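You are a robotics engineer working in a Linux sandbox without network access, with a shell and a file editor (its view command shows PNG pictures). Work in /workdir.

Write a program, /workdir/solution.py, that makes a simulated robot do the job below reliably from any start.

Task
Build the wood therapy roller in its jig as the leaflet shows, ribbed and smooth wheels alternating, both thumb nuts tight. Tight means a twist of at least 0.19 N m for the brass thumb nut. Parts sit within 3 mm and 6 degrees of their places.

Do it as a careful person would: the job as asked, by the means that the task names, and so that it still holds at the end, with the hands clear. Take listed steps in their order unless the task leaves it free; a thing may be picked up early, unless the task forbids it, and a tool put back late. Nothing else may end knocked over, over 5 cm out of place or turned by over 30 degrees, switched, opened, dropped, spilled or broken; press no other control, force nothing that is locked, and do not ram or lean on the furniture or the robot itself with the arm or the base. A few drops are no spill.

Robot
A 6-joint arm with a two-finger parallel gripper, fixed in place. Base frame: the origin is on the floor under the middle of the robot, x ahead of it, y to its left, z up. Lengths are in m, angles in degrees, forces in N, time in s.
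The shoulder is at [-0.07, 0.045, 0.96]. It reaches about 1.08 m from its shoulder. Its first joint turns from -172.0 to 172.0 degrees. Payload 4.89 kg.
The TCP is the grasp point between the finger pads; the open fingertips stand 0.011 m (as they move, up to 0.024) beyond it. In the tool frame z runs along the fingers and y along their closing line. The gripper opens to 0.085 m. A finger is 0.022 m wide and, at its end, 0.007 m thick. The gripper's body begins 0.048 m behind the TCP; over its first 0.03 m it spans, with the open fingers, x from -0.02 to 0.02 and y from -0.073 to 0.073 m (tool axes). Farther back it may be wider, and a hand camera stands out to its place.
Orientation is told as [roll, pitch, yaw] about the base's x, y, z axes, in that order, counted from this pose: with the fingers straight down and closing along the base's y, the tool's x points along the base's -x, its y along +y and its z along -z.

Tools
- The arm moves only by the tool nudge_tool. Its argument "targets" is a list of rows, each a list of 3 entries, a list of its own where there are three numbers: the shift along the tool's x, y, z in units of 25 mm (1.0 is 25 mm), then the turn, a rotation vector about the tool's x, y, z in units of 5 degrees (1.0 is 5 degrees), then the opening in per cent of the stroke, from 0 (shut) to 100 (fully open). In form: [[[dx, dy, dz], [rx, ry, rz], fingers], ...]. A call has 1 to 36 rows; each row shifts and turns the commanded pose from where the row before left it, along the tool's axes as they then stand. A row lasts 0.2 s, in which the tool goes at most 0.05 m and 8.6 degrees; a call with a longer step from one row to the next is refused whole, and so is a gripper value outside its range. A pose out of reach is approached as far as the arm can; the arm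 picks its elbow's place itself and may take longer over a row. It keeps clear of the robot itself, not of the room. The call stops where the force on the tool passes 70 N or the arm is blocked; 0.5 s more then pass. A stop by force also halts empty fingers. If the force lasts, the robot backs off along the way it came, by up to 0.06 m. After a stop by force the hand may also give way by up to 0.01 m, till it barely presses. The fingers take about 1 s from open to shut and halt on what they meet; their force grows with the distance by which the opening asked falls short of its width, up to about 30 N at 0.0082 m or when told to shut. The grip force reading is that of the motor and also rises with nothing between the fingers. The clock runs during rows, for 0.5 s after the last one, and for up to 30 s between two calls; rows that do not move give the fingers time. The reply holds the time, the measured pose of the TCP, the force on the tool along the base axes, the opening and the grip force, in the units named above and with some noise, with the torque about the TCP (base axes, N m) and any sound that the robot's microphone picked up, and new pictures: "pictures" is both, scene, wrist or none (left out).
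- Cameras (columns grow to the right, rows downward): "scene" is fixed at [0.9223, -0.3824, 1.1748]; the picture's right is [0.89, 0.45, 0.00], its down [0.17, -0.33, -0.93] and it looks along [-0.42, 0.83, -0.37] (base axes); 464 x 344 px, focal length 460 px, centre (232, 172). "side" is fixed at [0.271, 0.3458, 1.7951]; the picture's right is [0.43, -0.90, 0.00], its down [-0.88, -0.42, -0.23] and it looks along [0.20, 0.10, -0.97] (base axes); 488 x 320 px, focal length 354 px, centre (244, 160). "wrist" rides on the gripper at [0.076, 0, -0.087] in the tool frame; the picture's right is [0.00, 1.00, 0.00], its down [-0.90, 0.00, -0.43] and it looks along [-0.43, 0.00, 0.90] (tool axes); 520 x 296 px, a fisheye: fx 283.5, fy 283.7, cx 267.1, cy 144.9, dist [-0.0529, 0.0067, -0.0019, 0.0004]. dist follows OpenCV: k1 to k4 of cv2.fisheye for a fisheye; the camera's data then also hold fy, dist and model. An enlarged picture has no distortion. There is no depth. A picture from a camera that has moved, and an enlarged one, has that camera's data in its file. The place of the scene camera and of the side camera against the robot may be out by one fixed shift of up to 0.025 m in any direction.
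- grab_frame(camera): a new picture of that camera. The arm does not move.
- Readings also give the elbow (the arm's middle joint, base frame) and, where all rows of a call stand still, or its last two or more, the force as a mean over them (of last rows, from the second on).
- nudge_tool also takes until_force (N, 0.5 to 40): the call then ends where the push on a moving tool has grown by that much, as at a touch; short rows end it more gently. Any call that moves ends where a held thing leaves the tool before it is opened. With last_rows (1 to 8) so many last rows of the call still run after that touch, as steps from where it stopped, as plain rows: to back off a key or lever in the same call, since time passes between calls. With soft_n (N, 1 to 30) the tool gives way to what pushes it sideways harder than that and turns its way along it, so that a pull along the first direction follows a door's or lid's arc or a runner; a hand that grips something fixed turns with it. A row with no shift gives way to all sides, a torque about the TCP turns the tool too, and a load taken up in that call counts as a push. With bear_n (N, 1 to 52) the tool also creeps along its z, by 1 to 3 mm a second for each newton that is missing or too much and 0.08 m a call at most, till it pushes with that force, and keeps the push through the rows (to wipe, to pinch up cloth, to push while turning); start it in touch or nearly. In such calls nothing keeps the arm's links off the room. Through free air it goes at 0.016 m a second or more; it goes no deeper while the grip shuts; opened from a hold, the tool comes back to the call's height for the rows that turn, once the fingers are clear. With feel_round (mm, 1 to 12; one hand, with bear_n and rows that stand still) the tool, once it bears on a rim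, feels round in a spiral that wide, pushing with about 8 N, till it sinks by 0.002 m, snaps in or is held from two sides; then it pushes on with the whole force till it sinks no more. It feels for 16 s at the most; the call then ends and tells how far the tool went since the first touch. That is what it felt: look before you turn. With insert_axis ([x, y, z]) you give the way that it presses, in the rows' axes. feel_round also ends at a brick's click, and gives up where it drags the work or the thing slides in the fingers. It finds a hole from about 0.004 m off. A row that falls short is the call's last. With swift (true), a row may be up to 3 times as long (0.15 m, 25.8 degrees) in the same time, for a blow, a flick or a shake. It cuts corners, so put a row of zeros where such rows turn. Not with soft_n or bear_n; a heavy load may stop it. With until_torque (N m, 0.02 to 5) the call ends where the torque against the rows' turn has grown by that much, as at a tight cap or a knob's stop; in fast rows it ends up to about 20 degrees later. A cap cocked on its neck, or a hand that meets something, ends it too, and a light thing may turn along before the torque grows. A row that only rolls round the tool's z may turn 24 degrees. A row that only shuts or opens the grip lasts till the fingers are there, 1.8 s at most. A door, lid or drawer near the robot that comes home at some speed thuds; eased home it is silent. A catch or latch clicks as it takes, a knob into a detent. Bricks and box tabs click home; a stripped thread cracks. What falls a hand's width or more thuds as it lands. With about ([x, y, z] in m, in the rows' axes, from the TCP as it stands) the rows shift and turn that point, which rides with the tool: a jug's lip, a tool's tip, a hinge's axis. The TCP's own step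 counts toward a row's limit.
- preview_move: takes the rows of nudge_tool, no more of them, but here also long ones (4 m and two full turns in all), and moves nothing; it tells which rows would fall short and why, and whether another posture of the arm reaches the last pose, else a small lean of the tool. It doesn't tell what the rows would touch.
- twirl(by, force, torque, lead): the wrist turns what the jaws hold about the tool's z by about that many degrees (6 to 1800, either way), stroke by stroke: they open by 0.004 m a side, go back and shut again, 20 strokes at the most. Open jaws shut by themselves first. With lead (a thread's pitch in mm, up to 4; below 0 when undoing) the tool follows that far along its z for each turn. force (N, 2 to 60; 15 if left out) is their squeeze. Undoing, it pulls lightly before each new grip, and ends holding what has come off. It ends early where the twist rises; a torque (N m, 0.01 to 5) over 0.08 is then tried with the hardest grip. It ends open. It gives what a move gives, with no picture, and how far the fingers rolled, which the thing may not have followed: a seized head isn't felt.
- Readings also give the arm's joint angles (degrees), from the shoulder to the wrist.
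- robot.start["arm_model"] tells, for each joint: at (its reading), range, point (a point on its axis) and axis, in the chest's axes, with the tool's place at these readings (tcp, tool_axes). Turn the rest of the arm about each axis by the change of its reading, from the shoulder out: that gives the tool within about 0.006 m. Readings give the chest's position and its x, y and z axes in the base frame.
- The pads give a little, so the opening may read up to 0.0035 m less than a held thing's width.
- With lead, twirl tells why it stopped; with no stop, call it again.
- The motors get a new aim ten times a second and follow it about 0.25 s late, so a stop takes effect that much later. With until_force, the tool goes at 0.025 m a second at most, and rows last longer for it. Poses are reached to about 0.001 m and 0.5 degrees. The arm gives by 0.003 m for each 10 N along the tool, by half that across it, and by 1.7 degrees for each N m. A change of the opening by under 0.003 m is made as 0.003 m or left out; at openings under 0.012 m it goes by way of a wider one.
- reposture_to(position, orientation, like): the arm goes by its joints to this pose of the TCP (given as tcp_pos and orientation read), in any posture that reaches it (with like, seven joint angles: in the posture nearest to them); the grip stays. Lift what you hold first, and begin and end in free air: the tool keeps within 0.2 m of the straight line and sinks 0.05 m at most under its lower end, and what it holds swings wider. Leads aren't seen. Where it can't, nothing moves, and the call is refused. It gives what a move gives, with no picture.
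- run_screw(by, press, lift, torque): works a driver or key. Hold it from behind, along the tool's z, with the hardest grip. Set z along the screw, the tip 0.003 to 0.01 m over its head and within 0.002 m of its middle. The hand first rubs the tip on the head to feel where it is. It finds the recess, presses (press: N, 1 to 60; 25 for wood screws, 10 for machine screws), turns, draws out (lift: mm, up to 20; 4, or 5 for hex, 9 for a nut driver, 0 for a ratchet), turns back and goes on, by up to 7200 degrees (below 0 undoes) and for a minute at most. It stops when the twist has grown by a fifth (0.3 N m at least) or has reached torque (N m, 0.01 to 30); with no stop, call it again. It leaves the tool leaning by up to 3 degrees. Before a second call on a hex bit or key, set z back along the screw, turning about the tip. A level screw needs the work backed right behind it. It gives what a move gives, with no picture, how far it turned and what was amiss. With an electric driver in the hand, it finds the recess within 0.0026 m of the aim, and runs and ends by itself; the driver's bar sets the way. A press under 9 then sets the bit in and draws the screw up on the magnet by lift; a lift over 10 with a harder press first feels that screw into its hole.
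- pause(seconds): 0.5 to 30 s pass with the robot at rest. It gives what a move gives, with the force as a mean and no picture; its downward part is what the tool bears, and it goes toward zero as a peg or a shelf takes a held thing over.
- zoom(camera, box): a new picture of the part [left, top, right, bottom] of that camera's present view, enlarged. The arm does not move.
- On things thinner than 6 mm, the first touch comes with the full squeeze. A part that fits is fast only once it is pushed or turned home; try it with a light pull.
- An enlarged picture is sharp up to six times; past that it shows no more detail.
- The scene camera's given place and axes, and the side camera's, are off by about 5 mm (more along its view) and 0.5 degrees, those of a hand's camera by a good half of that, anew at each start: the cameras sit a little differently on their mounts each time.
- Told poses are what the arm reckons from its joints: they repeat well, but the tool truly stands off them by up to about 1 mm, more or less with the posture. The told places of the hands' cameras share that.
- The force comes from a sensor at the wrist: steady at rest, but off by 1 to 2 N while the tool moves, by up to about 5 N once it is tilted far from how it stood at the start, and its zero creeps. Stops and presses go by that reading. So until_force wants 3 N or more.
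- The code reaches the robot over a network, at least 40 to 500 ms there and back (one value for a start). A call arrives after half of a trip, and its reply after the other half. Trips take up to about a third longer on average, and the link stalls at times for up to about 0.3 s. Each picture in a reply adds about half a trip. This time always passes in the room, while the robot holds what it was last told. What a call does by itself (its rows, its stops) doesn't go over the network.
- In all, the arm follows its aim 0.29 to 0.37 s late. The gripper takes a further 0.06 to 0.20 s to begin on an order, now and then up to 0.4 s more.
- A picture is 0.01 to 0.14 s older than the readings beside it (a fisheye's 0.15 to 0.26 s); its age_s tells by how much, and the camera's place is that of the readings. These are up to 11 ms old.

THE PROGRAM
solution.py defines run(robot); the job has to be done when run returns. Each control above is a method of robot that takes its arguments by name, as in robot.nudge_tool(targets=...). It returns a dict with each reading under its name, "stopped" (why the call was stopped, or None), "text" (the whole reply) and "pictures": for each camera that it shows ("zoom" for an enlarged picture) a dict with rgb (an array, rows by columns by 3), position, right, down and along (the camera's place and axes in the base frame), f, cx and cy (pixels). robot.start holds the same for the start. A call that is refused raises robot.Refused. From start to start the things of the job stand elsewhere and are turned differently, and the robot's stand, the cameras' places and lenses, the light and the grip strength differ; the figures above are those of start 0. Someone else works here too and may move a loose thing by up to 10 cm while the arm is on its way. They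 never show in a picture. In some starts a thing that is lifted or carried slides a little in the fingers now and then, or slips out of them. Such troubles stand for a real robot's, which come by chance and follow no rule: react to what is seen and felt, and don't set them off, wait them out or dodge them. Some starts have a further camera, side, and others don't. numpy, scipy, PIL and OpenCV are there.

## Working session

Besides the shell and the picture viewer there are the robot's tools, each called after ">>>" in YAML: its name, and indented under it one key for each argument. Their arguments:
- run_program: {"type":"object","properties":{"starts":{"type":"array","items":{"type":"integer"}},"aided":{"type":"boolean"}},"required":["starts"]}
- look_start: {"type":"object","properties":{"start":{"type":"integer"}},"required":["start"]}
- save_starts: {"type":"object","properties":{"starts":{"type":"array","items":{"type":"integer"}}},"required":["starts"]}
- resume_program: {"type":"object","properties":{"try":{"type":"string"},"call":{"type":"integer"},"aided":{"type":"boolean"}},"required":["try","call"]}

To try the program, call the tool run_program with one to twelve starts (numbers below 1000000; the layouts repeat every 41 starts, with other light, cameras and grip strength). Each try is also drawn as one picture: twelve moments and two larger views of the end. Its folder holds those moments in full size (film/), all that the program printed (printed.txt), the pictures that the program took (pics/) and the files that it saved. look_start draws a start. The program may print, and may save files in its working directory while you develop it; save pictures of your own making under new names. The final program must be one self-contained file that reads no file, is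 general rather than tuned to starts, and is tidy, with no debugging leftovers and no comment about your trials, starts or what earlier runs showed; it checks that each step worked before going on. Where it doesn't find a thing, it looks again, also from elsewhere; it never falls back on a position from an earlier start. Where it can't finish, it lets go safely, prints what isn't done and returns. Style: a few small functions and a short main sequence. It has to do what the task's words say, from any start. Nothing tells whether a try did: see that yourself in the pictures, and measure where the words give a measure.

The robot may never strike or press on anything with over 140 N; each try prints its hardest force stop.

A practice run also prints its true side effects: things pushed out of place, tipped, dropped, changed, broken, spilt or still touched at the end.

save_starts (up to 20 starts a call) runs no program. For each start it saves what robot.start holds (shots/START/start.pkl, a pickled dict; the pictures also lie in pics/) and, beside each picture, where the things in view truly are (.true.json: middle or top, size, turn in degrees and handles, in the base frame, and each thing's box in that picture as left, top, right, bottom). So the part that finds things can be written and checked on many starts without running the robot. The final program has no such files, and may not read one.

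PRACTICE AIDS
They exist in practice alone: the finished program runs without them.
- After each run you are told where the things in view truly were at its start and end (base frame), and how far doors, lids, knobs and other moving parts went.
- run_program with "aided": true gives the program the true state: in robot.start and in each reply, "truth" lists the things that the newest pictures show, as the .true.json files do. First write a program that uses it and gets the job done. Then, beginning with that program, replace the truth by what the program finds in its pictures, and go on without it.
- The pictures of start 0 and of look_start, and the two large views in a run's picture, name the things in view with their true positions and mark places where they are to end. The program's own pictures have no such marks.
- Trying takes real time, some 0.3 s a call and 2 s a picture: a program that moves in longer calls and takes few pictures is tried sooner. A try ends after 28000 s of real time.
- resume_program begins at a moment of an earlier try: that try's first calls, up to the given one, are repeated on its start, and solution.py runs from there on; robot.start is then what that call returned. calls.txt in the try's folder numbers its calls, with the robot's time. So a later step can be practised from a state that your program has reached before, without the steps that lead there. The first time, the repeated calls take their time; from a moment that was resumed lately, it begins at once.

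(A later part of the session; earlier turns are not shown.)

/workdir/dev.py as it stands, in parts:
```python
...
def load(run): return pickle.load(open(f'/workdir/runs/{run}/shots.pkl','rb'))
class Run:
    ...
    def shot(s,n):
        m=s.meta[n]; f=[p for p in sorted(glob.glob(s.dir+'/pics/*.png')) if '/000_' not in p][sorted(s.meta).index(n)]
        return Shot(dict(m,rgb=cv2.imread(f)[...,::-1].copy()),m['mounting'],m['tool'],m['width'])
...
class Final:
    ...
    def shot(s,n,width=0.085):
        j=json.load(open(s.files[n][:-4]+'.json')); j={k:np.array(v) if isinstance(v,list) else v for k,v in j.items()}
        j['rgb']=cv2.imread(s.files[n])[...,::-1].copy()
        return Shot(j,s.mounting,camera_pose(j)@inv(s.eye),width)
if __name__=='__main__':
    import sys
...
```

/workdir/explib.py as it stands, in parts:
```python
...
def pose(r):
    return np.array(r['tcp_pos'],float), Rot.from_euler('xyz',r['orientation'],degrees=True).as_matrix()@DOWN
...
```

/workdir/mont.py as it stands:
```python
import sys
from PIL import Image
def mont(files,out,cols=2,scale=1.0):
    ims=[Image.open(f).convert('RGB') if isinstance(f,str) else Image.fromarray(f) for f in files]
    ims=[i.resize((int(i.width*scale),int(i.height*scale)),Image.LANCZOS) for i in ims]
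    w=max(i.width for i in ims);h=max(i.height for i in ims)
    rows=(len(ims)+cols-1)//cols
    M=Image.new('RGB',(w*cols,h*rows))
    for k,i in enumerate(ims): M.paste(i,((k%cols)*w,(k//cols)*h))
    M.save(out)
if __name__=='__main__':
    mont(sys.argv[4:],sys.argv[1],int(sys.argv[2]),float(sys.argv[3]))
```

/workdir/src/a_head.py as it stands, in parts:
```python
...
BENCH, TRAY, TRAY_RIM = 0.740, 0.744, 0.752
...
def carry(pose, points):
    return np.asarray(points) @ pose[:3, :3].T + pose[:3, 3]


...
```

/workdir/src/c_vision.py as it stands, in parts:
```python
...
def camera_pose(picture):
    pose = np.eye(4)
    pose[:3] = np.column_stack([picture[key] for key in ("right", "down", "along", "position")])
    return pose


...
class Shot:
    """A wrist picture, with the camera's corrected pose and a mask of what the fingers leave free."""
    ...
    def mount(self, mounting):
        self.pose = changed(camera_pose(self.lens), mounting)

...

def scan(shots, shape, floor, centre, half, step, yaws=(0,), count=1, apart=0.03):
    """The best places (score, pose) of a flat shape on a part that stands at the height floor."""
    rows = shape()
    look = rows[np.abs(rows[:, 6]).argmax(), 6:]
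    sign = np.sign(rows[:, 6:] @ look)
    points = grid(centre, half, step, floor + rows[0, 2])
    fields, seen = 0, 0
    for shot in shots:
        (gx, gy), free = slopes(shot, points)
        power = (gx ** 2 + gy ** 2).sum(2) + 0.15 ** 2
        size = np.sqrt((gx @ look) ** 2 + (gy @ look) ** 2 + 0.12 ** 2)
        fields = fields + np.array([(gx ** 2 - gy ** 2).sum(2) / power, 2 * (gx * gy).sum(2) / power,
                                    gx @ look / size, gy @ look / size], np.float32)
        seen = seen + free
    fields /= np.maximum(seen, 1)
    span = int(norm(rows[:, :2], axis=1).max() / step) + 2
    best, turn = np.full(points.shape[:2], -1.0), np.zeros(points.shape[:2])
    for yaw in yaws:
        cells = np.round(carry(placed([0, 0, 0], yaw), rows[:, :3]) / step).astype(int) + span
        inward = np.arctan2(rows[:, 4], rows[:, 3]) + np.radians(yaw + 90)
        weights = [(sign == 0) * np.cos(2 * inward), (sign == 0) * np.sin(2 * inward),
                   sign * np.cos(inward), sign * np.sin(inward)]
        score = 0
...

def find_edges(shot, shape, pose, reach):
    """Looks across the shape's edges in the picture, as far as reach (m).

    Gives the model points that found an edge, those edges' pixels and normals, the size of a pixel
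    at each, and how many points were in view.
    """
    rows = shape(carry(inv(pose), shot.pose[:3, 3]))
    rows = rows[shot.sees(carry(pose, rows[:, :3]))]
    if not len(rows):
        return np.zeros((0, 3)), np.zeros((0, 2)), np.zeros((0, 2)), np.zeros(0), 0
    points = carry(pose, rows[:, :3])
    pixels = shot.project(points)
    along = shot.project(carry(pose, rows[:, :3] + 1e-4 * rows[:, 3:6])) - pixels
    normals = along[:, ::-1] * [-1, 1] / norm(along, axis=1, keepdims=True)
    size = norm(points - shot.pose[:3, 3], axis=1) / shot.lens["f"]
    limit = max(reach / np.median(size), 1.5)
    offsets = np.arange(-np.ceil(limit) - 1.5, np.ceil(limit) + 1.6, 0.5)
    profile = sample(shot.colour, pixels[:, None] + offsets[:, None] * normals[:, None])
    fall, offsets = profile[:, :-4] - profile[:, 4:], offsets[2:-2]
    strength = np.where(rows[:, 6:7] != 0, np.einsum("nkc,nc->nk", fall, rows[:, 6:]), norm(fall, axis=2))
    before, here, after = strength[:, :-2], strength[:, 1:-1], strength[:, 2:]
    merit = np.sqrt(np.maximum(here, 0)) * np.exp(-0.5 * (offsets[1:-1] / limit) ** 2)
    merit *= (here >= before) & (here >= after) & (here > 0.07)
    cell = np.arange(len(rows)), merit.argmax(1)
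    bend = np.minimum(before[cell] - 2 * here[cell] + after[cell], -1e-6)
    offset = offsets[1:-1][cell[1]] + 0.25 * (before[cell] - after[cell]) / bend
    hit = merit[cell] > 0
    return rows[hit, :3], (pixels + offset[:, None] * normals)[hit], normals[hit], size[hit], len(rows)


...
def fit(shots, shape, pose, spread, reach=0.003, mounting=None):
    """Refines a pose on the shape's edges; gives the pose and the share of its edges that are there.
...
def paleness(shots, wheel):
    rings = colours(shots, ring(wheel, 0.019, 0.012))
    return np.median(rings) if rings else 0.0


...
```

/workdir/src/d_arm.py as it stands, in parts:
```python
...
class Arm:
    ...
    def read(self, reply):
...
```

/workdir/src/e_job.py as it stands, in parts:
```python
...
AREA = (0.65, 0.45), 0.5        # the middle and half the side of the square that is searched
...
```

```bash
cd /workdir && grep -n "thread_wheel [0-9]\|^fit_nut\|^lay_bar\|^survey\|FAILED\|candidates\|leaning_pose \[\|set_down\|is_kind\b.*XX" runs/036_start33/log.txt | cut -c1-170 | tail -52; echo; sed -n '/^fit_nut 0/,/twirl/p' runs/036_start39/log.txt | grep -v "fit nut_on" | cut -c1-200
```

```text
2:survey
12:   candidates [(827, 362)]
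55:thread_wheel 0 1
56:   candidates [(442, 591), (389, 644), (442, 696)]
73:!! FAILED in thread_wheel : the ribbed wheel has been moved
79:survey
87:thread_wheel 0 1
88:   candidates [(389, 644), (434, 621), (440, 696), (545, 696)]
124:thread_wheel 0 2
125:   candidates [(336, 694), (493, 644), (389, 747), (442, 801), (546, 776), (606, 750)]
161:thread_wheel 0 3
199:thread_wheel 1 1
235:thread_wheel 1 2
273:thread_wheel 1 3
309:thread_wheel 2 1
345:thread_wheel 2 2
381:thread_wheel 2 3
382:survey
389:   candidates []
390:survey
397:   candidates [(610, 868)]
410:survey
425:set_down
466:thread_wheel 3 1
467:   candidates [(546, 776), (608, 752)]
503:thread_wheel 3 2
510:survey
517:   candidates []
518:survey
525:   candidates []
526:survey
533:   candidates [(494, 855)]
546:survey
561:set_down
602:thread_wheel 3 3
603:   candidates [(606, 750)]
616:survey
631:set_down
674:lay_bar
675:   candidates [(873, 316), (836, 280)]
701:fit_nut 0
710:   candidates [(940, 305)]
717:survey
732:set_down
791:fit_nut 3
805:survey
812:   candidates [(884, 248)]

fit_nut 0
    #371 t650 rows13 g100  -> [724.2 381.8 919.2] [0.3, 0.0, 97.3] w85.1 F[-0.9, 1.0, 0.1] 
    #373 t656 rows21 g100  -> [753.6 324.  920.3] [0.3, 0.2, -42.4] w85.1 F[-0.7, 1.2, -0.4] 
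   nut_on None
  fit fit_nut stud_shape [372, 374] [728.3 346.6 755.6 y142.2 t0.0] q0.86 step [-0.2  0.2 -0.8] 
   candidates [(980, 216), (919, 163)]
    #381 t660 rows10 g100  -> [930.9 204.3 920.3] [-0.1, 0.2, 13.4] w85.1 F[-0.7, 1.0, -0.1] 
  fit match nut_shape [382] [979.4 216.1 741.3 y-0.0 t0.0] q0.93 step [-0.6  0.1 -1.7] 
  fit match nut_shape [382] [979.3 216.1 741.3 y-0.0 t0.0] q0.93 step [ 0.9  0.5 -1.7] 
   outline_share 0.88
   leaning_pose None
   is_kind False
   is_kind True
  fit round_pose nut_shape [382] [978.0 215.8 744.0 y-0.0 t0.0] q0.95 step [-1.3 -0.3 -0. ] 
survey
    #385 t665 rows9 g100  -> [ 705.1  211.  1079.6] [-0.2, -0.1, 18.0] w85.1 F[-0.1, 0.6, -0.6] 
    #387 t668 rows7 g100  -> [ 528.3  270.1 1079.8] [-0.1, 0.0, 29.8] w85.1 F[-0.3, 0.8, -0.6] 
    #389 t671 rows9 g100  -> [ 528.   520.4 1080.3] [0.1, -0.1, 48.1] w85.1 F[-0.4, 0.9, -0.5] 
    #391 t673 rows8 g100  -> [ 330.1  467.4 1080.6] [0.0, -0.1, 60.1] w85.1 F[-0.1, 1.1, 0.1] 
    #396 t679 rows21 g46  -> [965.8 213.2 919.5] [0.1, -7.5, 3.4] w39.1 F[-0.8, 1.7, -0.3] 
    #397 t684 rows13 g46 until_force=5 -> [977.  216.6 820.2] [0.0, -5.9, 2.9] w39.1 F[-0.6, 1.2, -0.4] 
  fit match nut_shape [398] [979.2 216.0 741.7 y-0.0 t0.0] q1.00 step [ 1.2  0.2 -2.3] 
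  fit match nut_shape [398] [979.2 216.0 741.7 y-0.0 t0.0] q1.00 step [ 1.2 -0.2 -2.3] 
  fit look_again nut_shape [382, 398] [978.0 215.9 743.8 y-0.0 t0.0] q0.95 step [-0.   0.1 -0.1] 
    #399 t687 rows6 g46 until_force=5 -> [976.8 216.3 785.4] [0.0, -5.9, 3.4] w39.1 F[-0.5, 1.0, -0.8] 
    #400 t689 rows4 g46 until_force=5 -> [977.3 215.2 769.9] [0.0, -5.8, 2.9] w39.1 F[-0.7, 0.9, 0.0] 
    #401 t690 rows1 g0  -> [977.2 215.  769.8] [0.0, -5.8, 2.9] w26.0 F[-0.7, 1.2, 0.0] 
  fit measure_held nut_shape [402] [977.9 214.3 744.3 y3.2 t0.5] q0.89 step [-0.2 -0.5  0.2] 
    #403 t692 rows5 g0  -> [977.5 215.  799.5] [0.0, -5.8, 2.9] w26.0 F[-0.6, 1.3, -1.3] 
set_down
    #405 t694 rows6 g0  -> [964.2 214.8 919.7] [0.0, -6.1, 2.9] w26.0 F[-0.7, 1.3, -1.4] 
    #406 t700 rows23 g0  -> [526.6 639.8 801. ] [0.3, -5.9, 53.6] w26.0 F[-0.1, 1.2, -1.2] 
    #407 t702 rows6 g0 until_force=5 -> [527.  641.  769.3] [-0.1, -5.6, 53.6] w26.0 F[-0.4, 1.1, -0.5] stopped in row 6: the force on the tool changed by as much as was asked; the commanded pose now 
    #408 t703 rows1 g46  -> [527.  641.  769.3] [-0.1, -5.6, 53.6] w38.9 F[0.0, 1.1, -0.6] 
    #409 t705 rows7 g46  -> [519.2 631.3 920.7] [-0.1, -5.6, 53.6] w38.9 F[-0.3, 1.0, -1.0] 
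    #410 t707 rows2 g100  -> [542.7 661.7 920.2] [0.0, 0.1, 53.8] w84.9 F[-0.6, 1.1, -0.6] 
  fit match nut_shape [411] [527.5 640.5 745.3 y53.9 t0.0] q0.88 step [-1.4 -0.1  1.2] 
  fit match nut_shape [411] [527.7 640.8 743.8 y-0.0 t0.0] q0.90 step [ 0.3  0.3 -0.3] 
   outline_share 0.83
   leaning_pose [530.4 643.3 750.2 y-87.2 t18.8]
   is_kind True
survey
    #412 t712 rows12 g100  -> [ 262.4  499.5 1079.8] [0.0, 0.1, 68.1] w84.9 F[0.3, 1.1, -0.5] 
    #414 t715 rows8 g100  -> [ 451.5  580.4 1079.7] [0.1, 0.0, 56.1] w84.9 F[-0.6, 1.0, -0.5] 
    #416 t718 rows9 g100  -> [ 485.3  332.6 1080.1] [-0.1, -0.1, 37.8] w84.9 F[-0.2, 1.2, -0.2] 
    #418 t720 rows7 g100  -> [ 671.4  297.8 1080. ] [0.1, 0.1, 26.1] w84.9 F[-0.6, 1.2, -0.5] 
    #420 t724 rows13 g46  -> [528.5 642.5 919.7] [-0.2, -0.2, 53.7] w40.0 F[0.0, 0.8, -0.3] 
    #421 t728 rows12 g46 until_force=5 -> [529.  641.9 825.2] [0.0, 0.2, 54.1] w40.0 F[-0.4, 1.0, -0.1] 
    #422 t731 rows6 g46 until_force=5 -> [528.6 641.5 790.3] [0.2, -0.4, 53.6] w40.0 F[-0.5, 0.9, -0.3] 
    #423 t732 rows4 g46 until_force=5 -> [528.8 641.6 774.6] [0.0, 0.2, 54.1] w40.0 F[-0.4, 0.9, 0.0] 
    #424 t734 rows1 g0  -> [528.8 641.6 774.8] [0.1, 0.2, 54.1] w26.0 F[-0.3, 1.1, 0.5] 
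    #425 t736 rows5 g0  -> [528.7 641.6 804.8] [0.0, 0.2, 54.1] w26.0 F[-0.3, 1.2, -1.2] 
set_down
    #426 t738 rows5 g0  -> [528.4 642.4 919.9] [0.0, 0.2, 54.1] w26.0 F[-0.3, 0.9, -1.4] 
    #427 t740 rows9 g0  -> [476.3 589.3 799.9] [0.1, 0.3, 54.6] w26.0 F[0.1, 0.9, -1.3] 
    #428 t742 rows6 g0 until_force=5 -> [475.6 588.2 774.4] [0.1, 0.3, 55.1] w26.0 F[0.0, 0.9, -0.4] stopped in row 5: the force on the tool changed by as much as was asked; the commanded pose now lie
    #429 t744 rows1 g46  -> [475.6 588.2 774.4] [0.1, 0.3, 55.1] w39.1 F[-0.1, 1.0, 0.0] 
    #430 t746 rows7 g46  -> [476.4 588.5 920.2] [0.1, 0.3, 55.1] w39.1 F[-0.4, 1.0, -0.9] 
    #431 t747 rows2 g100  -> [489.3 609.4 920.2] [-0.2, -0.1, 55.1] w85.1 F[0.0, 0.7, -0.3] 
  fit match nut_shape [432] [475.4 586.4 744.9 y54.8 t0.0] q0.79 step [-2.4 -1.2  0.9] 
  fit match nut_shape [432] [475.7 586.9 743.1 y-0.0 t0.0] q0.95 step [-0.1 -0.2 -0.9] 
   outline_share 0.77
   leaning_pose None
   is_kind False
   is_kind True
  fit round_pose nut_shape [432] [475.5 586.8 744.0 y-0.0 t0.0] q0.96 step [-0.1 -0.1 -0. ] 
    #433 t750 rows2 g46  -> [476.1 586.8 919.4] [-0.2, -0.1, 54.4] w39.6 F[-0.2, 1.1, -0.2] 
    #434 t755 rows12 g46 until_force=5 -> [475.1 586.8 821.2] [0.3, -0.3, 54.9] w39.6 F[-0.1, 1.0, 0.1] 
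  fit match nut_shape [435] [476.3 587.9 740.9 y-0.0 t0.0] q1.00 step [ 0.8  1.1 -3. ] 
  fit match nut_shape [435] [476.3 587.9 741.0 y0.0 t0.0] q1.00 step [ 1.2  1.5 -3. ] 
  fit look_again nut_shape [432, 435] [475.5 586.8 743.9 y0.0 t0.0] q0.97 step [-0.1  0.  -0.1] 
    #436 t758 rows6 g46 until_force=5 -> [475.1 586.6 784.5] [0.1, 0.4, 54.9] w39.6 F[-0.8, 1.2, 0.0] 
    #437 t760 rows4 g46 until_force=5 -> [474.9 586.6 770.3] [-0.2, 0.0, 54.7] w39.6 F[-0.7, 1.1, -0.2] 
    #438 t761 rows1 g0  -> [475.  586.6 770.4] [-0.2, 0.0, 54.7] w26.0 F[-0.4, 1.0, -0.2] 
  fit measure_held nut_shape [439] [475.8 586.2 744.0 y54.7 t0.6] q0.92 step [ 0.2 -0.4  0.2] 
    #440 t763 rows5 g0  -> [475.  586.6 800.3] [-0.1, 0.0, 54.7] w26.0 F[-0.7, 1.2, -1.4] 
    #441 t765 rows5 g0  -> [475.2 586.5 920.2] [-0.1, 0.0, 54.7] w26.0 F[-0.4, 1.1, -1.4] 
    #442 t769 rows15 g0  -> [727.5 346.2 922.4] [-0.4, -0.2, -37.9] w26.0 F[-0.6, 0.9, -1.0] 
  fit jig_in_place jig_shape [443] [666.3 395.1 740.0 y141.7 t0.0] q0.44 step [ 0.3 -0.2  0. ] 
  fit measure_held nut_shape [444] [727.8 345.5 896.6 y-37.9 t0.2] q0.85 step [-0.   0.   0.1] 
  fit measure_held nut_shape [444] [727.8 345.5 896.6 y-37.9 t0.2] q0.86 step [-0.   0.   4.1] 
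  fit measure_held nut_shape [444] [727.9 345.5 896.6 y-37.9 t0.2] q0.86 step [-0.   0.  -3.9] 
    #445 t771 rows4 g0 until_force=5 -> [728.  348.1 907.5] [-0.1, 0.2, -37.9] w26.0 F[-0.4, 1.2, -0.8] 
    #446 t772 rows2 g0 until_force=5 -> [727.9 347.2 906.5] [-0.1, 0.2, -37.9] w26.0 F[-0.6, 1.2, -0.8] 
    #447 t774 rows4 g0 until_force=6 -> [728.1 347.9 896.6] [-0.3, -0.2, -37.9] w26.0 F[-0.6, 0.9, 0.0] stopped in row 4: the force on the tool changed by as much as was asked; the commanded pose now 
   nut_on [730.5 344.8 867.1 y0.0 t0.0]
    #449 twirl {'by': 1800, 'force': 15, 'torque': 0.3, 'lead': 1.0} clock: 836.8 | tcp_pos: [0.7277, 0.3471, 0.893] | orientation: [-0.1, -0.2, -137.6] | force: [-0.4, 1.0, -0.9] | mean force: [-0.36
```

View /workdir/runs/036_start1016/film.png

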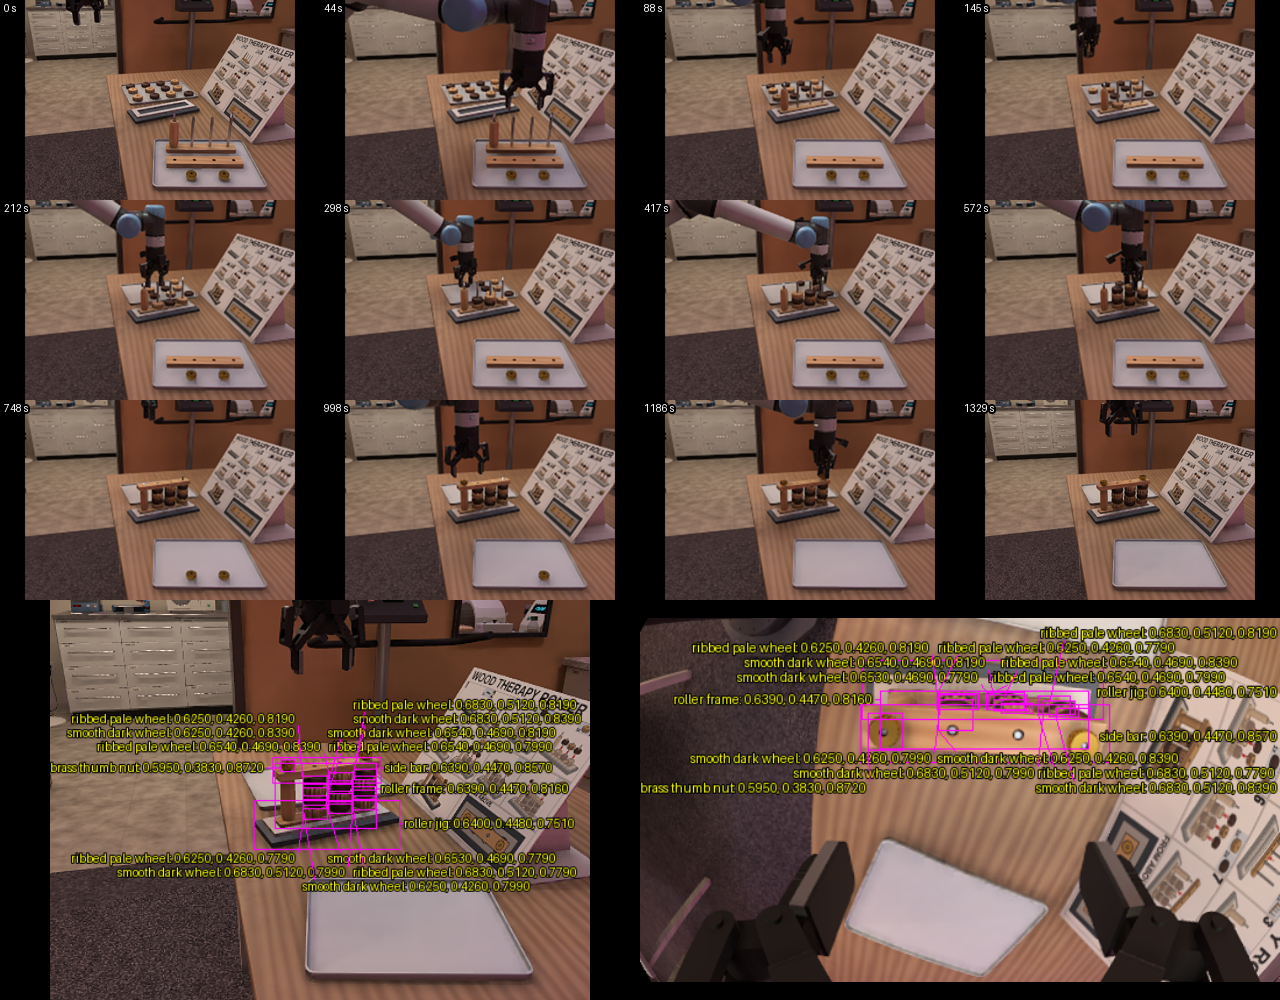

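```bash
cd /workdir && ls keep/031_start33 keep/031_start33/pics | head -12; cat > t50.py <<'E'
from dev import *
import sys
class K(Run):
    def __init__(s,name):
        s.dir=f'/workdir/keep/{name}'; s.meta,s.fits=pickle.load(open(s.dir+'/meta.pkl','rb'))
R=K('031_start33')
ns=[n for n in sorted(R.meta) if 'dist' in R.meta[n] and R.meta[n]['tool'][2,3]>1.06]
last=R.meta[max(R.meta)]['mounting']
print(ns)
for i in range(0,len(ns),4):
    V=[R.shot(n) for n in ns[i:i+4]]
    for v in V: v.mount(last)
    f=scan(V,wheel_shape,TRAY-0.001,*AREA,0.0015,count=16,apart=0.018)
    print(ns[i],[(round(s,2),round(p[0,3]*1e3),round(p[1,3]*1e3),round(float(paleness(V,p)),2)) for s,p in f])
    for w in ((0.493,0.852),(0.611,0.871)):
        print('     ',w,[[round(s,2) for s,p in scan([v],wheel_shape,TRAY-0.001,w,0.05,0.0015,count=3,apart=0.018) if norm(p[:2,3]-w)<0.008] for v in V])
mont([R.shot(n).lens['rgb'] for n in ns[:4]],'tmp/a.png',2,1.2)
E
python t50.py
```

```text
keep/031_start33:
calls.txt
film
film.png
log.txt
meta.pkl
pics
printed.txt
solution.py

keep/031_start33/pics:
000_scene.json
[2, 4, 6, 8, 223, 225, 227, 229, 248, 250, 252, 254, 272, 274, 276, 278, 292, 294, 296, 298, 372, 374, 376, 378, 384, 386, 388, 390, 422, 424, 426, 428, 448, 450, 452, 454, 780, 782, 784, 786, 792, 794, 796, 798, 804, 806, 808, 810, 816, 818, 820, 822, 854, 856, 858, 860, 893, 895, 897, 899]
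2 [(np.float64(0.79), 493, 644, 4.68), (np.float64(0.79), 336, 696, 4.65), (np.float64(0.74), 546, 776, 4.61), (np.float64(0.74), 388, 748, 4.61), (np.float64(0.71), 442, 801, 4.6), (np.float64(0.69), 606, 750, 4.64), (np.float64(0.66), 442, 696, 5.42), (np.float64(0.65), 442, 591, 5.44), (np.float64(0.64), 389, 644, 5.49), (np.float64(0.6), 545, 696, 5.46), (np.float64(0.49), 610, 868, 5.41), (np.float64(0.47), 493, 855, 5.34), (np.float64(0.44), 935, 304, 5.05), (np.float64(0.44), 814, 261, 5.24), (np.float64(0.41), 539, 750, 4.84), (np.float64(0.41), 1000, 796, 0.0)]
      (0.493, 0.852) [[np.float64(0.52)], [], [np.float64(0.45)], []]
      (0.611, 0.871) [[np.float64(0.54)], [np.float64(0.33)], [], []]
223 [(np.float64(0.75), 546, 776, 4.59), (np.float64(0.73), 606, 750, 4.6), (np.float64(0.61), 610, 868, 5.26), (np.float64(0.58), 494, 854, 5.37), (np.float64(0.47), 814, 262, 5.25), (np.float64(0.42), 935, 308, 4.99), (np.float64(0.42), 880, 250, 4.98), (np.float64(0.41), 236, 414, 4.39), (np.float64(0.4), 810, 796, 5.19), (np.float64(0.4), 923, 372, 5.24), (np.float64(0.4), 209, 446, 4.49), (np.float64(0.39), 914, 896, 5.09), (np.float64(0.39), 851, 298, 5.28), (np.float64(0.39), 158, 850, 4.0), (np.float64(0.38), 887, 334, 5.22), (np.float64(0.37), 173, 479, 4.46)]
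      (0.493, 0.852) [[np.float64(0.55)], [np.float64(0.65)], [np.float64(0.25)], []]
      (0.611, 0.871) [[np.float64(0.59)], [np.float64(0.71)], [], [np.float64(0.58)]]
248 [(np.float64(0.72), 546, 776, 4.63), (np.float64(0.67), 606, 750, 4.62), (np.float64(0.56), 493, 854, 5.36), (np.float64(0.54), 610, 868, 5.37), (np.float64(0.5), 814, 261, 5.28), (np.float64(0.5), 790, 772, 4.86), (np.float64(0.46), 935, 304, 5.03), (np.float64(0.45), 880, 249, 5.08), (np.float64(0.45), 923, 370, 5.27), (np.float64(0.43), 851, 297, 5.29), (np.float64(0.42), 887, 333, 5.26), (np.float64(0.42), 792, 813, 5.2), (np.float64(0.4), 866, 936, 5.12), (np.float64(0.39), 538, 750, 4.87), (np.float64(0.39), 280, 404, 4.59), (np.float64(0.38), 599, 724, 4.8)]
      (0.493, 0.852) [[np.float64(0.5)], [np.float64(0.63)], [], []]
      (0.611, 0.871) [[np.float64(0.58)], [np.float64(0.7)], [np.float64(0.36)], []]
272 [(np.float64(0.74), 546, 776, 4.59), (np.float64(0.68), 606, 750, 4.59), (np.float64(0.59), 610, 868, 5.32), (np.float64(0.52), 493, 854, 5.33), (np.float64(0.46), 814, 261, 5.24), (np.float64(0.42), 923, 370, 5.23), (np.float64(0.42), 1001, 796, 0.0), (np.float64(0.42), 850, 298, 5.22), (np.float64(0.41), 928, 686, 5.11), (np.float64(0.41), 935, 306, 4.99), (np.float64(0.4), 245, 428, 4.53), (np.float64(0.4), 887, 334, 5.21), (np.float64(0.4), 618, 566, 4.88), (np.float64(0.4), 539, 750, 4.82), (np.float64(0.4), 209, 460, 4.5), (np.float64(0.39), 272, 396, 4.44)]
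      (0.493, 0.852) [[np.float64(0.54)], [np.float64(0.6)], [np.float64(0.4)], []]
      (0.611, 0.871) [[np.float64(0.57)], [np.float64(0.13)], [], []]
292 [(np.float64(0.75), 546, 776, 4.56), (np.float64(0.73), 606, 750, 4.57), (np.float64(0.62), 610, 868, 5.31), (np.float64(0.61), 443, 806, 5.38), (np.float64(0.48), 814, 262, 5.23), (np.float64(0.42), 880, 250, 5.02), (np.float64(0.42), 887, 334, 5.18), (np.float64(0.41), 923, 372, 5.19), (np.float64(0.41), 935, 306, 4.97), (np.float64(0.41), 851, 300, 5.19), (np.float64(0.4), 810, 796, 5.11), (np.float64(0.39), 158, 850, 3.93), (np.float64(0.39), 914, 894, 5.01), (np.float64(0.39), 780, 732, 4.79), (np.float64(0.38), 208, 446, 4.55), (np.float64(0.38), 234, 440, 4.46)]
      (0.493, 0.852) [[], [], [], []]
      (0.611, 0.871) [[np.float64(0.58)], [np.float64(0.72)], [], [np.float64(0.57)]]
372 [(np.float64(0.67), 606, 752, 4.57), (np.float64(0.55), 611, 868, 5.34), (np.float64(0.52), 790, 772, 4.95), (np.float64(0.49), 814, 261, 5.24), (np.float64(0.45), 880, 249, 5.04), (np.float64(0.44), 935, 303, 4.98), (np.float64(0.44), 923, 370, 5.21), (np.float64(0.44), 851, 297, 5.24), (np.float64(0.44), 792, 813, 5.22), (np.float64(0.43), 887, 333, 5.21), (np.float64(0.41), 868, 938, 0.0), (np.float64(0.4), 245, 436, 4.5), (np.float64(0.4), 281, 404, 4.53), (np.float64(0.4), 598, 726, 4.78), (np.float64(0.39), 554, 473, 5.42), (np.float64(0.39), 308, 372, 4.44)]
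      (0.493, 0.852) [[], [np.float64(0.08)], [], []]
      (0.611, 0.871) [[np.float64(0.59)], [np.float64(0.69)], [np.float64(0.4)], []]
384 [(np.float64(0.68), 606, 750, 4.59), (np.float64(0.59), 610, 868, 5.31), (np.float64(0.46), 812, 261, 5.24), (np.float64(0.44), 938, 672, 5.19), (np.float64(0.43), 923, 370, 5.23), (np.float64(0.42), 935, 304, 5.03), (np.float64(0.41), 850, 298, 5.23), (np.float64(0.4), 572, 448, 5.41), (np.float64(0.4), 245, 426, 4.53), (np.float64(0.4), 554, 473, 5.39), (np.float64(0.4), 887, 334, 5.21), (np.float64(0.39), 618, 567, 4.93), (np.float64(0.39), 410, 286, 4.46), (np.float64(0.38), 209, 459, 4.49), (np.float64(0.38), 880, 250, 5.06), (np.float64(0.38), 598, 726, 4.8)]
      (0.493, 0.852) [[], [], [], []]
      (0.611, 0.871) [[np.float64(0.57)], [], [], []]
422 [(np.float64(0.74), 606, 750, 4.62), (np.float64(0.6), 611, 870, 5.36), (np.float64(0.48), 814, 262, 5.24), (np.float64(0.42), 880, 250, 5.03), (np.float64(0.42), 887, 336, 5.23), (np.float64(0.41), 851, 298, 5.25), (np.float64(0.41), 810, 796, 5.11), (np.float64(0.41), 923, 372, 5.25), (np.float64(0.4), 935, 306, 4.98), (np.float64(0.39), 914, 894, 5.04), (np.float64(0.39), 552, 473, 5.44), (np.float64(0.39), 234, 416, 4.46), (np.float64(0.38), 158, 850, 3.96), (np.float64(0.38), 208, 446, 4.58), (np.float64(0.37), 172, 479, 4.53), (np.float64(0.36), 780, 732, 4.76)]
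      (0.493, 0.852) [[], [], [], []]
      (0.611, 0.871) [[np.float64(0.57)], [np.float64(0.72)], [], [np.float64(0.55)]]
448 [(np.float64(0.69), 606, 750, 4.63), (np.float64(0.53), 610, 868, 5.37), (np.float64(0.51), 790, 774, 4.96), (np.float64(0.49), 814, 261, 5.3), (np.float64(0.46), 935, 304, 5.04), (np.float64(0.45), 880, 249, 5.06), (np.float64(0.44), 923, 370, 5.27), (np.float64(0.44), 851, 297, 5.3), (np.float64(0.42), 887, 333, 5.27), (np.float64(0.42), 792, 813, 5.21), (np.float64(0.39), 188, 648, 4.56), (np.float64(0.39), 598, 726, 4.81), (np.float64(0.39), 866, 938, 5.15), (np.float64(0.38), 554, 471, 5.46), (np.float64(0.38), 224, 538, 4.5), (np.float64(0.38), 280, 404, 4.61)]
      (0.493, 0.852) [[], [], [], []]
      (0.611, 0.871) [[np.float64(0.54)], [np.float64(0.71)], [np.float64(0.36)], []]
780 [(np.float64(0.7), 606, 750, 4.6), (np.float64(0.59), 610, 868, 5.34), (np.float64(0.47), 814, 261, 5.25), (np.float64(0.43), 923, 370, 5.23), (np.float64(0.42), 938, 672, 5.18), (np.float64(0.41), 935, 304, 5.01), (np.float64(0.41), 554, 473, 5.44), (np.float64(0.4), 209, 459, 4.53), (np.float64(0.4), 851, 298, 5.25), (np.float64(0.4), 887, 334, 5.23), (np.float64(0.39), 618, 566, 4.94), (np.float64(0.39), 245, 426, 4.56), (np.float64(0.38), 410, 286, 4.42), (np.float64(0.38), 386, 466, 4.44), (np.float64(0.38), 479, 374, 4.16), (np.float64(0.38), 272, 422, 4.5)]
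      (0.493, 0.852) [[], [], [], []]
      (0.611, 0.871) [[np.float64(0.58)], [], [], []]
792 [(np.float64(0.73), 606, 750, 4.65), (np.float64(0.58), 610, 868, 5.37), (np.float64(0.47), 814, 262, 5.27), (np.float64(0.42), 923, 372, 5.28), (np.float64(0.42), 880, 250, 5.08), (np.float64(0.41), 810, 796, 5.16), (np.float64(0.41), 887, 336, 5.26), (np.float64(0.4), 935, 308, 5.05), (np.float64(0.4), 208, 446, 4.56), (np.float64(0.39), 851, 300, 5.27), (np.float64(0.39), 914, 894, 5.1), (np.float64(0.39), 172, 479, 4.52), (np.float64(0.38), 158, 850, 4.02), (np.float64(0.38), 234, 414, 4.46), (np.float64(0.38), 552, 473, 5.47), (np.float64(0.37), 797, 684, 5.22)]
      (0.493, 0.852) [[], [], [], []]
      (0.611, 0.871) [[np.float64(0.56)], [np.float64(0.72)], [], [np.float64(0.53)]]
804 [(np.float64(0.68), 606, 750, 4.56), (np.float64(0.54), 610, 868, 5.32), (np.float64(0.52), 790, 774, 4.9), (np.float64(0.49), 814, 261, 5.23), (np.float64(0.45), 935, 304, 4.98), (np.float64(0.44), 923, 370, 5.21), (np.float64(0.44), 881, 248, 5.06), (np.float64(0.43), 792, 813, 5.15), (np.float64(0.43), 851, 297, 5.23), (np.float64(0.43), 887, 333, 5.2), (np.float64(0.4), 281, 402, 4.52), (np.float64(0.4), 554, 473, 5.39), (np.float64(0.4), 598, 726, 4.76), (np.float64(0.39), 868, 938, 0.0), (np.float64(0.38), 308, 372, 4.42), (np.float64(0.38), 245, 436, 4.49)]
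      (0.493, 0.852) [[], [np.float64(0.07)], [], []]
      (0.611, 0.871) [[np.float64(0.57)], [np.float64(0.7)], [np.float64(0.37)], []]
816 [(np.float64(0.68), 606, 750, 4.57), (np.float64(0.61), 610, 868, 5.34), (np.float64(0.45), 814, 261, 5.2), (np.float64(0.43), 923, 370, 5.21), (np.float64(0.43), 938, 672, 5.1), (np.float64(0.41), 935, 304, 5.0), (np.float64(0.41), 850, 298, 5.19), (np.float64(0.41), 618, 567, 4.85), (np.float64(0.4), 245, 426, 4.57), (np.float64(0.4), 887, 334, 5.17), (np.float64(0.4), 554, 473, 5.38), (np.float64(0.4), 209, 459, 4.53), (np.float64(0.38), 272, 396, 4.44), (np.float64(0.38), 386, 466, 4.42), (np.float64(0.37), 880, 250, 5.04), (np.float64(0.37), 598, 726, 4.77)]
      (0.493, 0.852) [[], [], [], []]
      (0.611, 0.871) [[np.float64(0.59)], [], [], []]
854 [(np.float64(0.75), 606, 750, 4.64), (np.float64(0.59), 610, 868, 5.35), (np.float64(0.48), 814, 262, 5.26), (np.float64(0.43), 880, 250, 5.07), (np.float64(0.43), 925, 372, 5.26), (np.float64(0.41), 810, 796, 5.16), (np.float64(0.41), 851, 298, 5.26), (np.float64(0.41), 887, 334, 5.25), (np.float64(0.4), 554, 473, 5.43), (np.float64(0.4), 935, 306, 5.03), (np.float64(0.39), 172, 479, 4.5), (np.float64(0.39), 208, 444, 4.53), (np.float64(0.38), 234, 414, 4.43), (np.float64(0.38), 158, 850, 4.0), (np.float64(0.36), 913, 893, 0.0), (np.float64(0.36), 796, 684, 5.19)]
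      (0.493, 0.852) [[], [], [], []]
      (0.611, 0.871) [[np.float64(0.56)], [np.float64(0.7)], [], [np.float64(0.53)]]
893 [(np.float64(0.69), 606, 750, 4.59), (np.float64(0.54), 610, 868, 5.35), (np.float64(0.52), 790, 774, 4.94), (np.float64(0.49), 814, 261, 5.27), (np.float64(0.46), 880, 249, 5.06), (np.float64(0.45), 935, 304, 5.03), (np.float64(0.44), 923, 370, 5.24), (np.float64(0.44), 851, 297, 5.27), (np.float64(0.43), 792, 813, 5.2), (np.float64(0.43), 887, 333, 5.23), (np.float64(0.4), 605, 724, 4.72), (np.float64(0.4), 866, 938, 5.13), (np.float64(0.39), 281, 404, 4.59), (np.float64(0.39), 572, 450, 5.39), (np.float64(0.39), 190, 648, 4.53), (np.float64(0.38), 554, 471, 5.44)]
      (0.493, 0.852) [[], [np.float64(0.07)], [], []]
      (0.611, 0.871) [[np.float64(0.58)], [np.float64(0.71)], [np.float64(0.36)], []]
```

View /workdir/tmp/a.png

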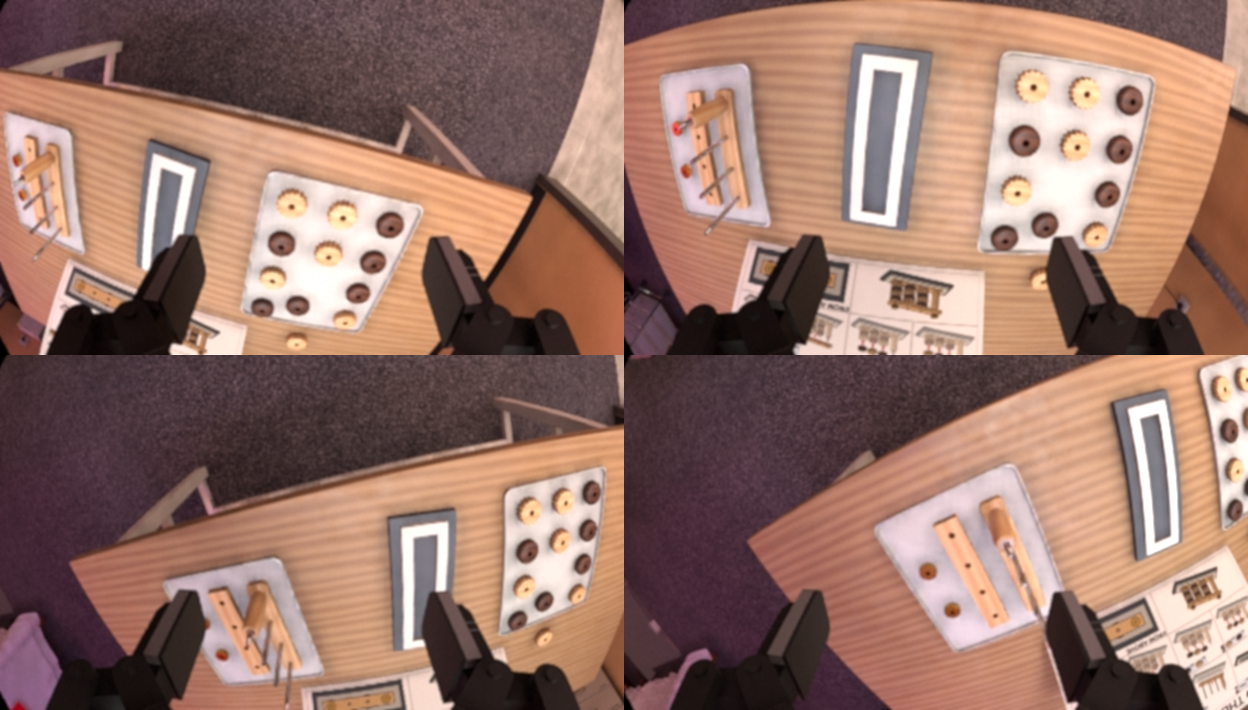

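```bash
cd /workdir && ls shots | tr '\n' ' '; echo; ls shots/1/pics 2>/dev/null | head -12; for d in keep/*; do echo -n "$(basename $d):$(ls $d/pics 2>/dev/null | wc -l):$([ -f $d/meta.pkl ] && echo m) "; done
```

```text
0 1 10 11 12 13 14 15 16 17 18 19 2 3 4 5 6 7 8 9 
000_scene.json
000_scene.png
000_scene.true.json
000_side.json
000_side.png
000_side.true.json
000_wrist.json
000_wrist.png
000_wrist.true.json
026_start1:102:m 026_start11:94:m 026_start14:110:m 026_start17:108:m 026_start19:106:m 026_start3:104:m 026_start6:108:m 026_start9:108:m 027_start14:266:m 027_start17:326:m 027_start19:308:m 027_start3:330:m 027_start6:270:m 027_start9:308:m 028_start12:378:m 028_start3:404:m 028_start4:364:m 028_start7:422:m 029_start7:334:m 030_start30:292: 030_start31:292: 030_start32:262: 030_start33:304: 030_start34:276: 030_start35:234: 030_start36:248: 030_start37:268: 030_start38:262: 030_start39:372: 030_start40:276: 031_start33:366:m 031_start39:326:m 031_start40:282:m 032_start32:370:m 032_start36:316:m 032_start38:110:m 032_start40:684:m 033_start36:184:m 033_start38:150:m 033_start40:466:m 034_start32:314:m 034_start36:184:m 035_start36:310:m 035_start38:206:m 
```

```bash
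cd /workdir && cat > t51.py <<'E'
from dev import *
import dev, inspect as I
from multiprocessing import Pool
src=open('src/c_vision.py').read()
a=src.index('def scan('); b=src.index('def find_edges')
def make(power):
    s=src[a:b].replace('''        fields = fields + np.array(''','''        near = (norm(points - shot.pose[:3, 3], axis=2).astype(np.float32)) ** -%d
        fields = fields + near * np.array('''%power).replace('seen + free','seen + near * free').replace('np.maximum(seen, 1)','np.maximum(seen, 1e-6)')
    g=dict(vars(dev)); exec(s,g); return g['scan']
def views(name):
    d=f'/workdir/keep/{name}'
    fs=[p for p in sorted(glob.glob(d+'/pics/*.png')) if '/000_' not in p][:7]
    meta,_=pickle.load(open('keep/031_start33/meta.pkl','rb')); m=meta[max(meta)]; eye=inv(m['tool'])@camera_pose(m)
    S=[]
    for f in fs:
        j=json.load(open(f[:-4]+'.json')); j={k:np.array(v) if isinstance(v,list) else v for k,v in j.items()}
        j['rgb']=cv2.imread(f)[...,::-1].copy(); S.append(Shot(j,np.zeros(6),camera_pose(j)@inv(eye),0.085))
    g=scan(S[:4],jig_shape,BENCH,*AREA,0.002,range(0,180,2),2)[0][1]; mo=np.zeros(6)
    jig,q=fit(S,jig_shape,g,(5,5,0.01,0.01,0.01,3),0.008,mo)
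    return S[:4],jig
def one(name):
    V,jig=views(name); out=[]
    for pw in (0,4,8):
        sc=make(pw)
        ok=lambda f:[round(float(s),2) for s,p in f if norm(p[:2,3]-[-0.07,0.045])<1.1 and not (abs(carry(inv(jig),p[:3,3])[:2])<[0.11,0.025]).all()]
        w=ok(sc(V,wheel_shape,TRAY-0.001,*AREA,0.0015,count=20,apart=0.018)); n=ok(sc(V,nut_shape,TRAY-0.001,*AREA,0.001,count=16,apart=0.018))
        out.append(f'w {w[10]:.2f} {w[11]:.2f}|{w[12]:.2f} n {n[1]:.2f}|{n[2]:.2f}')
    return name+'  '+'   '.join(out)
if __name__=='__main__':
    N=[p.split('/')[1] for p in sorted(glob.glob('keep/026*')+glob.glob('keep/028_start[147]*')+glob.glob('keep/030*'))]
    with Pool(2) as P: print('\n'.join(P.map(one,N)))
E
time python t51.py
```

```text
026_start1  w 0.67 0.66|0.51 n 0.31|0.28   w 0.69 0.68|0.54 n 0.34|0.31   w 0.71 0.70|0.56 n 0.41|0.38
026_start11  w 0.66 0.65|0.50 n 0.49|0.34   w 0.68 0.67|0.52 n 0.65|0.35   w 0.69 0.68|0.54 n 0.72|0.36
026_start14  w 0.72 0.71|0.52 n 0.62|0.31   w 0.73 0.72|0.54 n 0.68|0.34   w 0.74 0.73|0.56 n 0.73|0.39
026_start17  w 0.70 0.69|0.52 n 0.45|0.34   w 0.71 0.70|0.54 n 0.60|0.37   w 0.71 0.71|0.55 n 0.68|0.44
026_start19  w 0.71 0.69|0.52 n 0.58|0.40   w 0.72 0.71|0.53 n 0.67|0.45   w 0.72 0.71|0.56 n 0.73|0.50
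026_start3  w 0.65 0.64|0.47 n 0.56|0.32   w 0.66 0.66|0.50 n 0.63|0.30   w 0.68 0.68|0.55 n 0.68|0.35
026_start6  w 0.69 0.68|0.51 n 0.65|0.34   w 0.70 0.70|0.52 n 0.69|0.34   w 0.71 0.71|0.54 n 0.71|0.36
026_start9  w 0.69 0.69|0.48 n 0.62|0.31   w 0.71 0.70|0.51 n 0.70|0.33   w 0.72 0.71|0.54 n 0.74|0.37
028_start12  w 0.69 0.64|0.50 n 0.44|0.32   w 0.70 0.66|0.54 n 0.56|0.34   w 0.71 0.68|0.57 n 0.64|0.39
028_start4  w 0.71 0.71|0.47 n 0.60|0.32   w 0.73 0.73|0.50 n 0.65|0.36   w 0.74 0.74|0.56 n 0.69|0.40
028_start7  w 0.73 0.71|0.51 n 0.58|0.40   w 0.74 0.71|0.53 n 0.67|0.41   w 0.75 0.71|0.55 n 0.70|0.43
030_start30  w 0.63 0.61|0.52 n 0.67|0.38   w 0.64 0.61|0.53 n 0.70|0.42   w 0.65 0.61|0.55 n 0.71|0.46
030_start31  w 0.67 0.62|0.39 n 0.31|0.29   w 0.69 0.65|0.46 n 0.29|0.29   w 0.70 0.68|0.54 n 0.37|0.34
030_start32  w 0.63 0.61|0.43 n 0.50|0.30   w 0.64 0.64|0.48 n 0.61|0.30   w 0.66 0.66|0.54 n 0.67|0.35
030_start33  w 0.51 0.48|0.45 n 0.47|0.31   w 0.51 0.50|0.49 n 0.58|0.31   w 0.52 0.51|0.51 n 0.63|0.34
030_start34  w 0.65 0.63|0.46 n 0.52|0.32   w 0.68 0.66|0.50 n 0.59|0.31   w 0.70 0.68|0.54 n 0.63|0.36
030_start35  w 0.74 0.71|0.55 n 0.43|0.31   w 0.75 0.73|0.55 n 0.43|0.40   w 0.75 0.74|0.56 n 0.47|0.43
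030_start36  w 0.64 0.62|0.44 n 0.49|0.31   w 0.66 0.64|0.48 n 0.64|0.34   w 0.68 0.66|0.53 n 0.69|0.37
030_start37  w 0.71 0.69|0.50 n 0.60|0.34   w 0.71 0.70|0.56 n 0.70|0.35   w 0.72 0.71|0.59 n 0.74|0.37
030_start38  w 0.65 0.59|0.51 n 0.56|0.31   w 0.67 0.62|0.52 n 0.62|0.36   w 0.68 0.64|0.53 n 0.65|0.38
030_start39  w 0.68 0.67|0.50 n 0.59|0.32   w 0.69 0.68|0.54 n 0.69|0.34   w 0.70 0.67|0.58 n 0.74|0.38
030_start40  w 0.72 0.72|0.56 n 0.71|0.38   w 0.74 0.73|0.55 n 0.73|0.37   w 0.75 0.74|0.55 n 0.74|0.37
real	1m44.334s
user	2m53.431s
sys	0m9.622s
```

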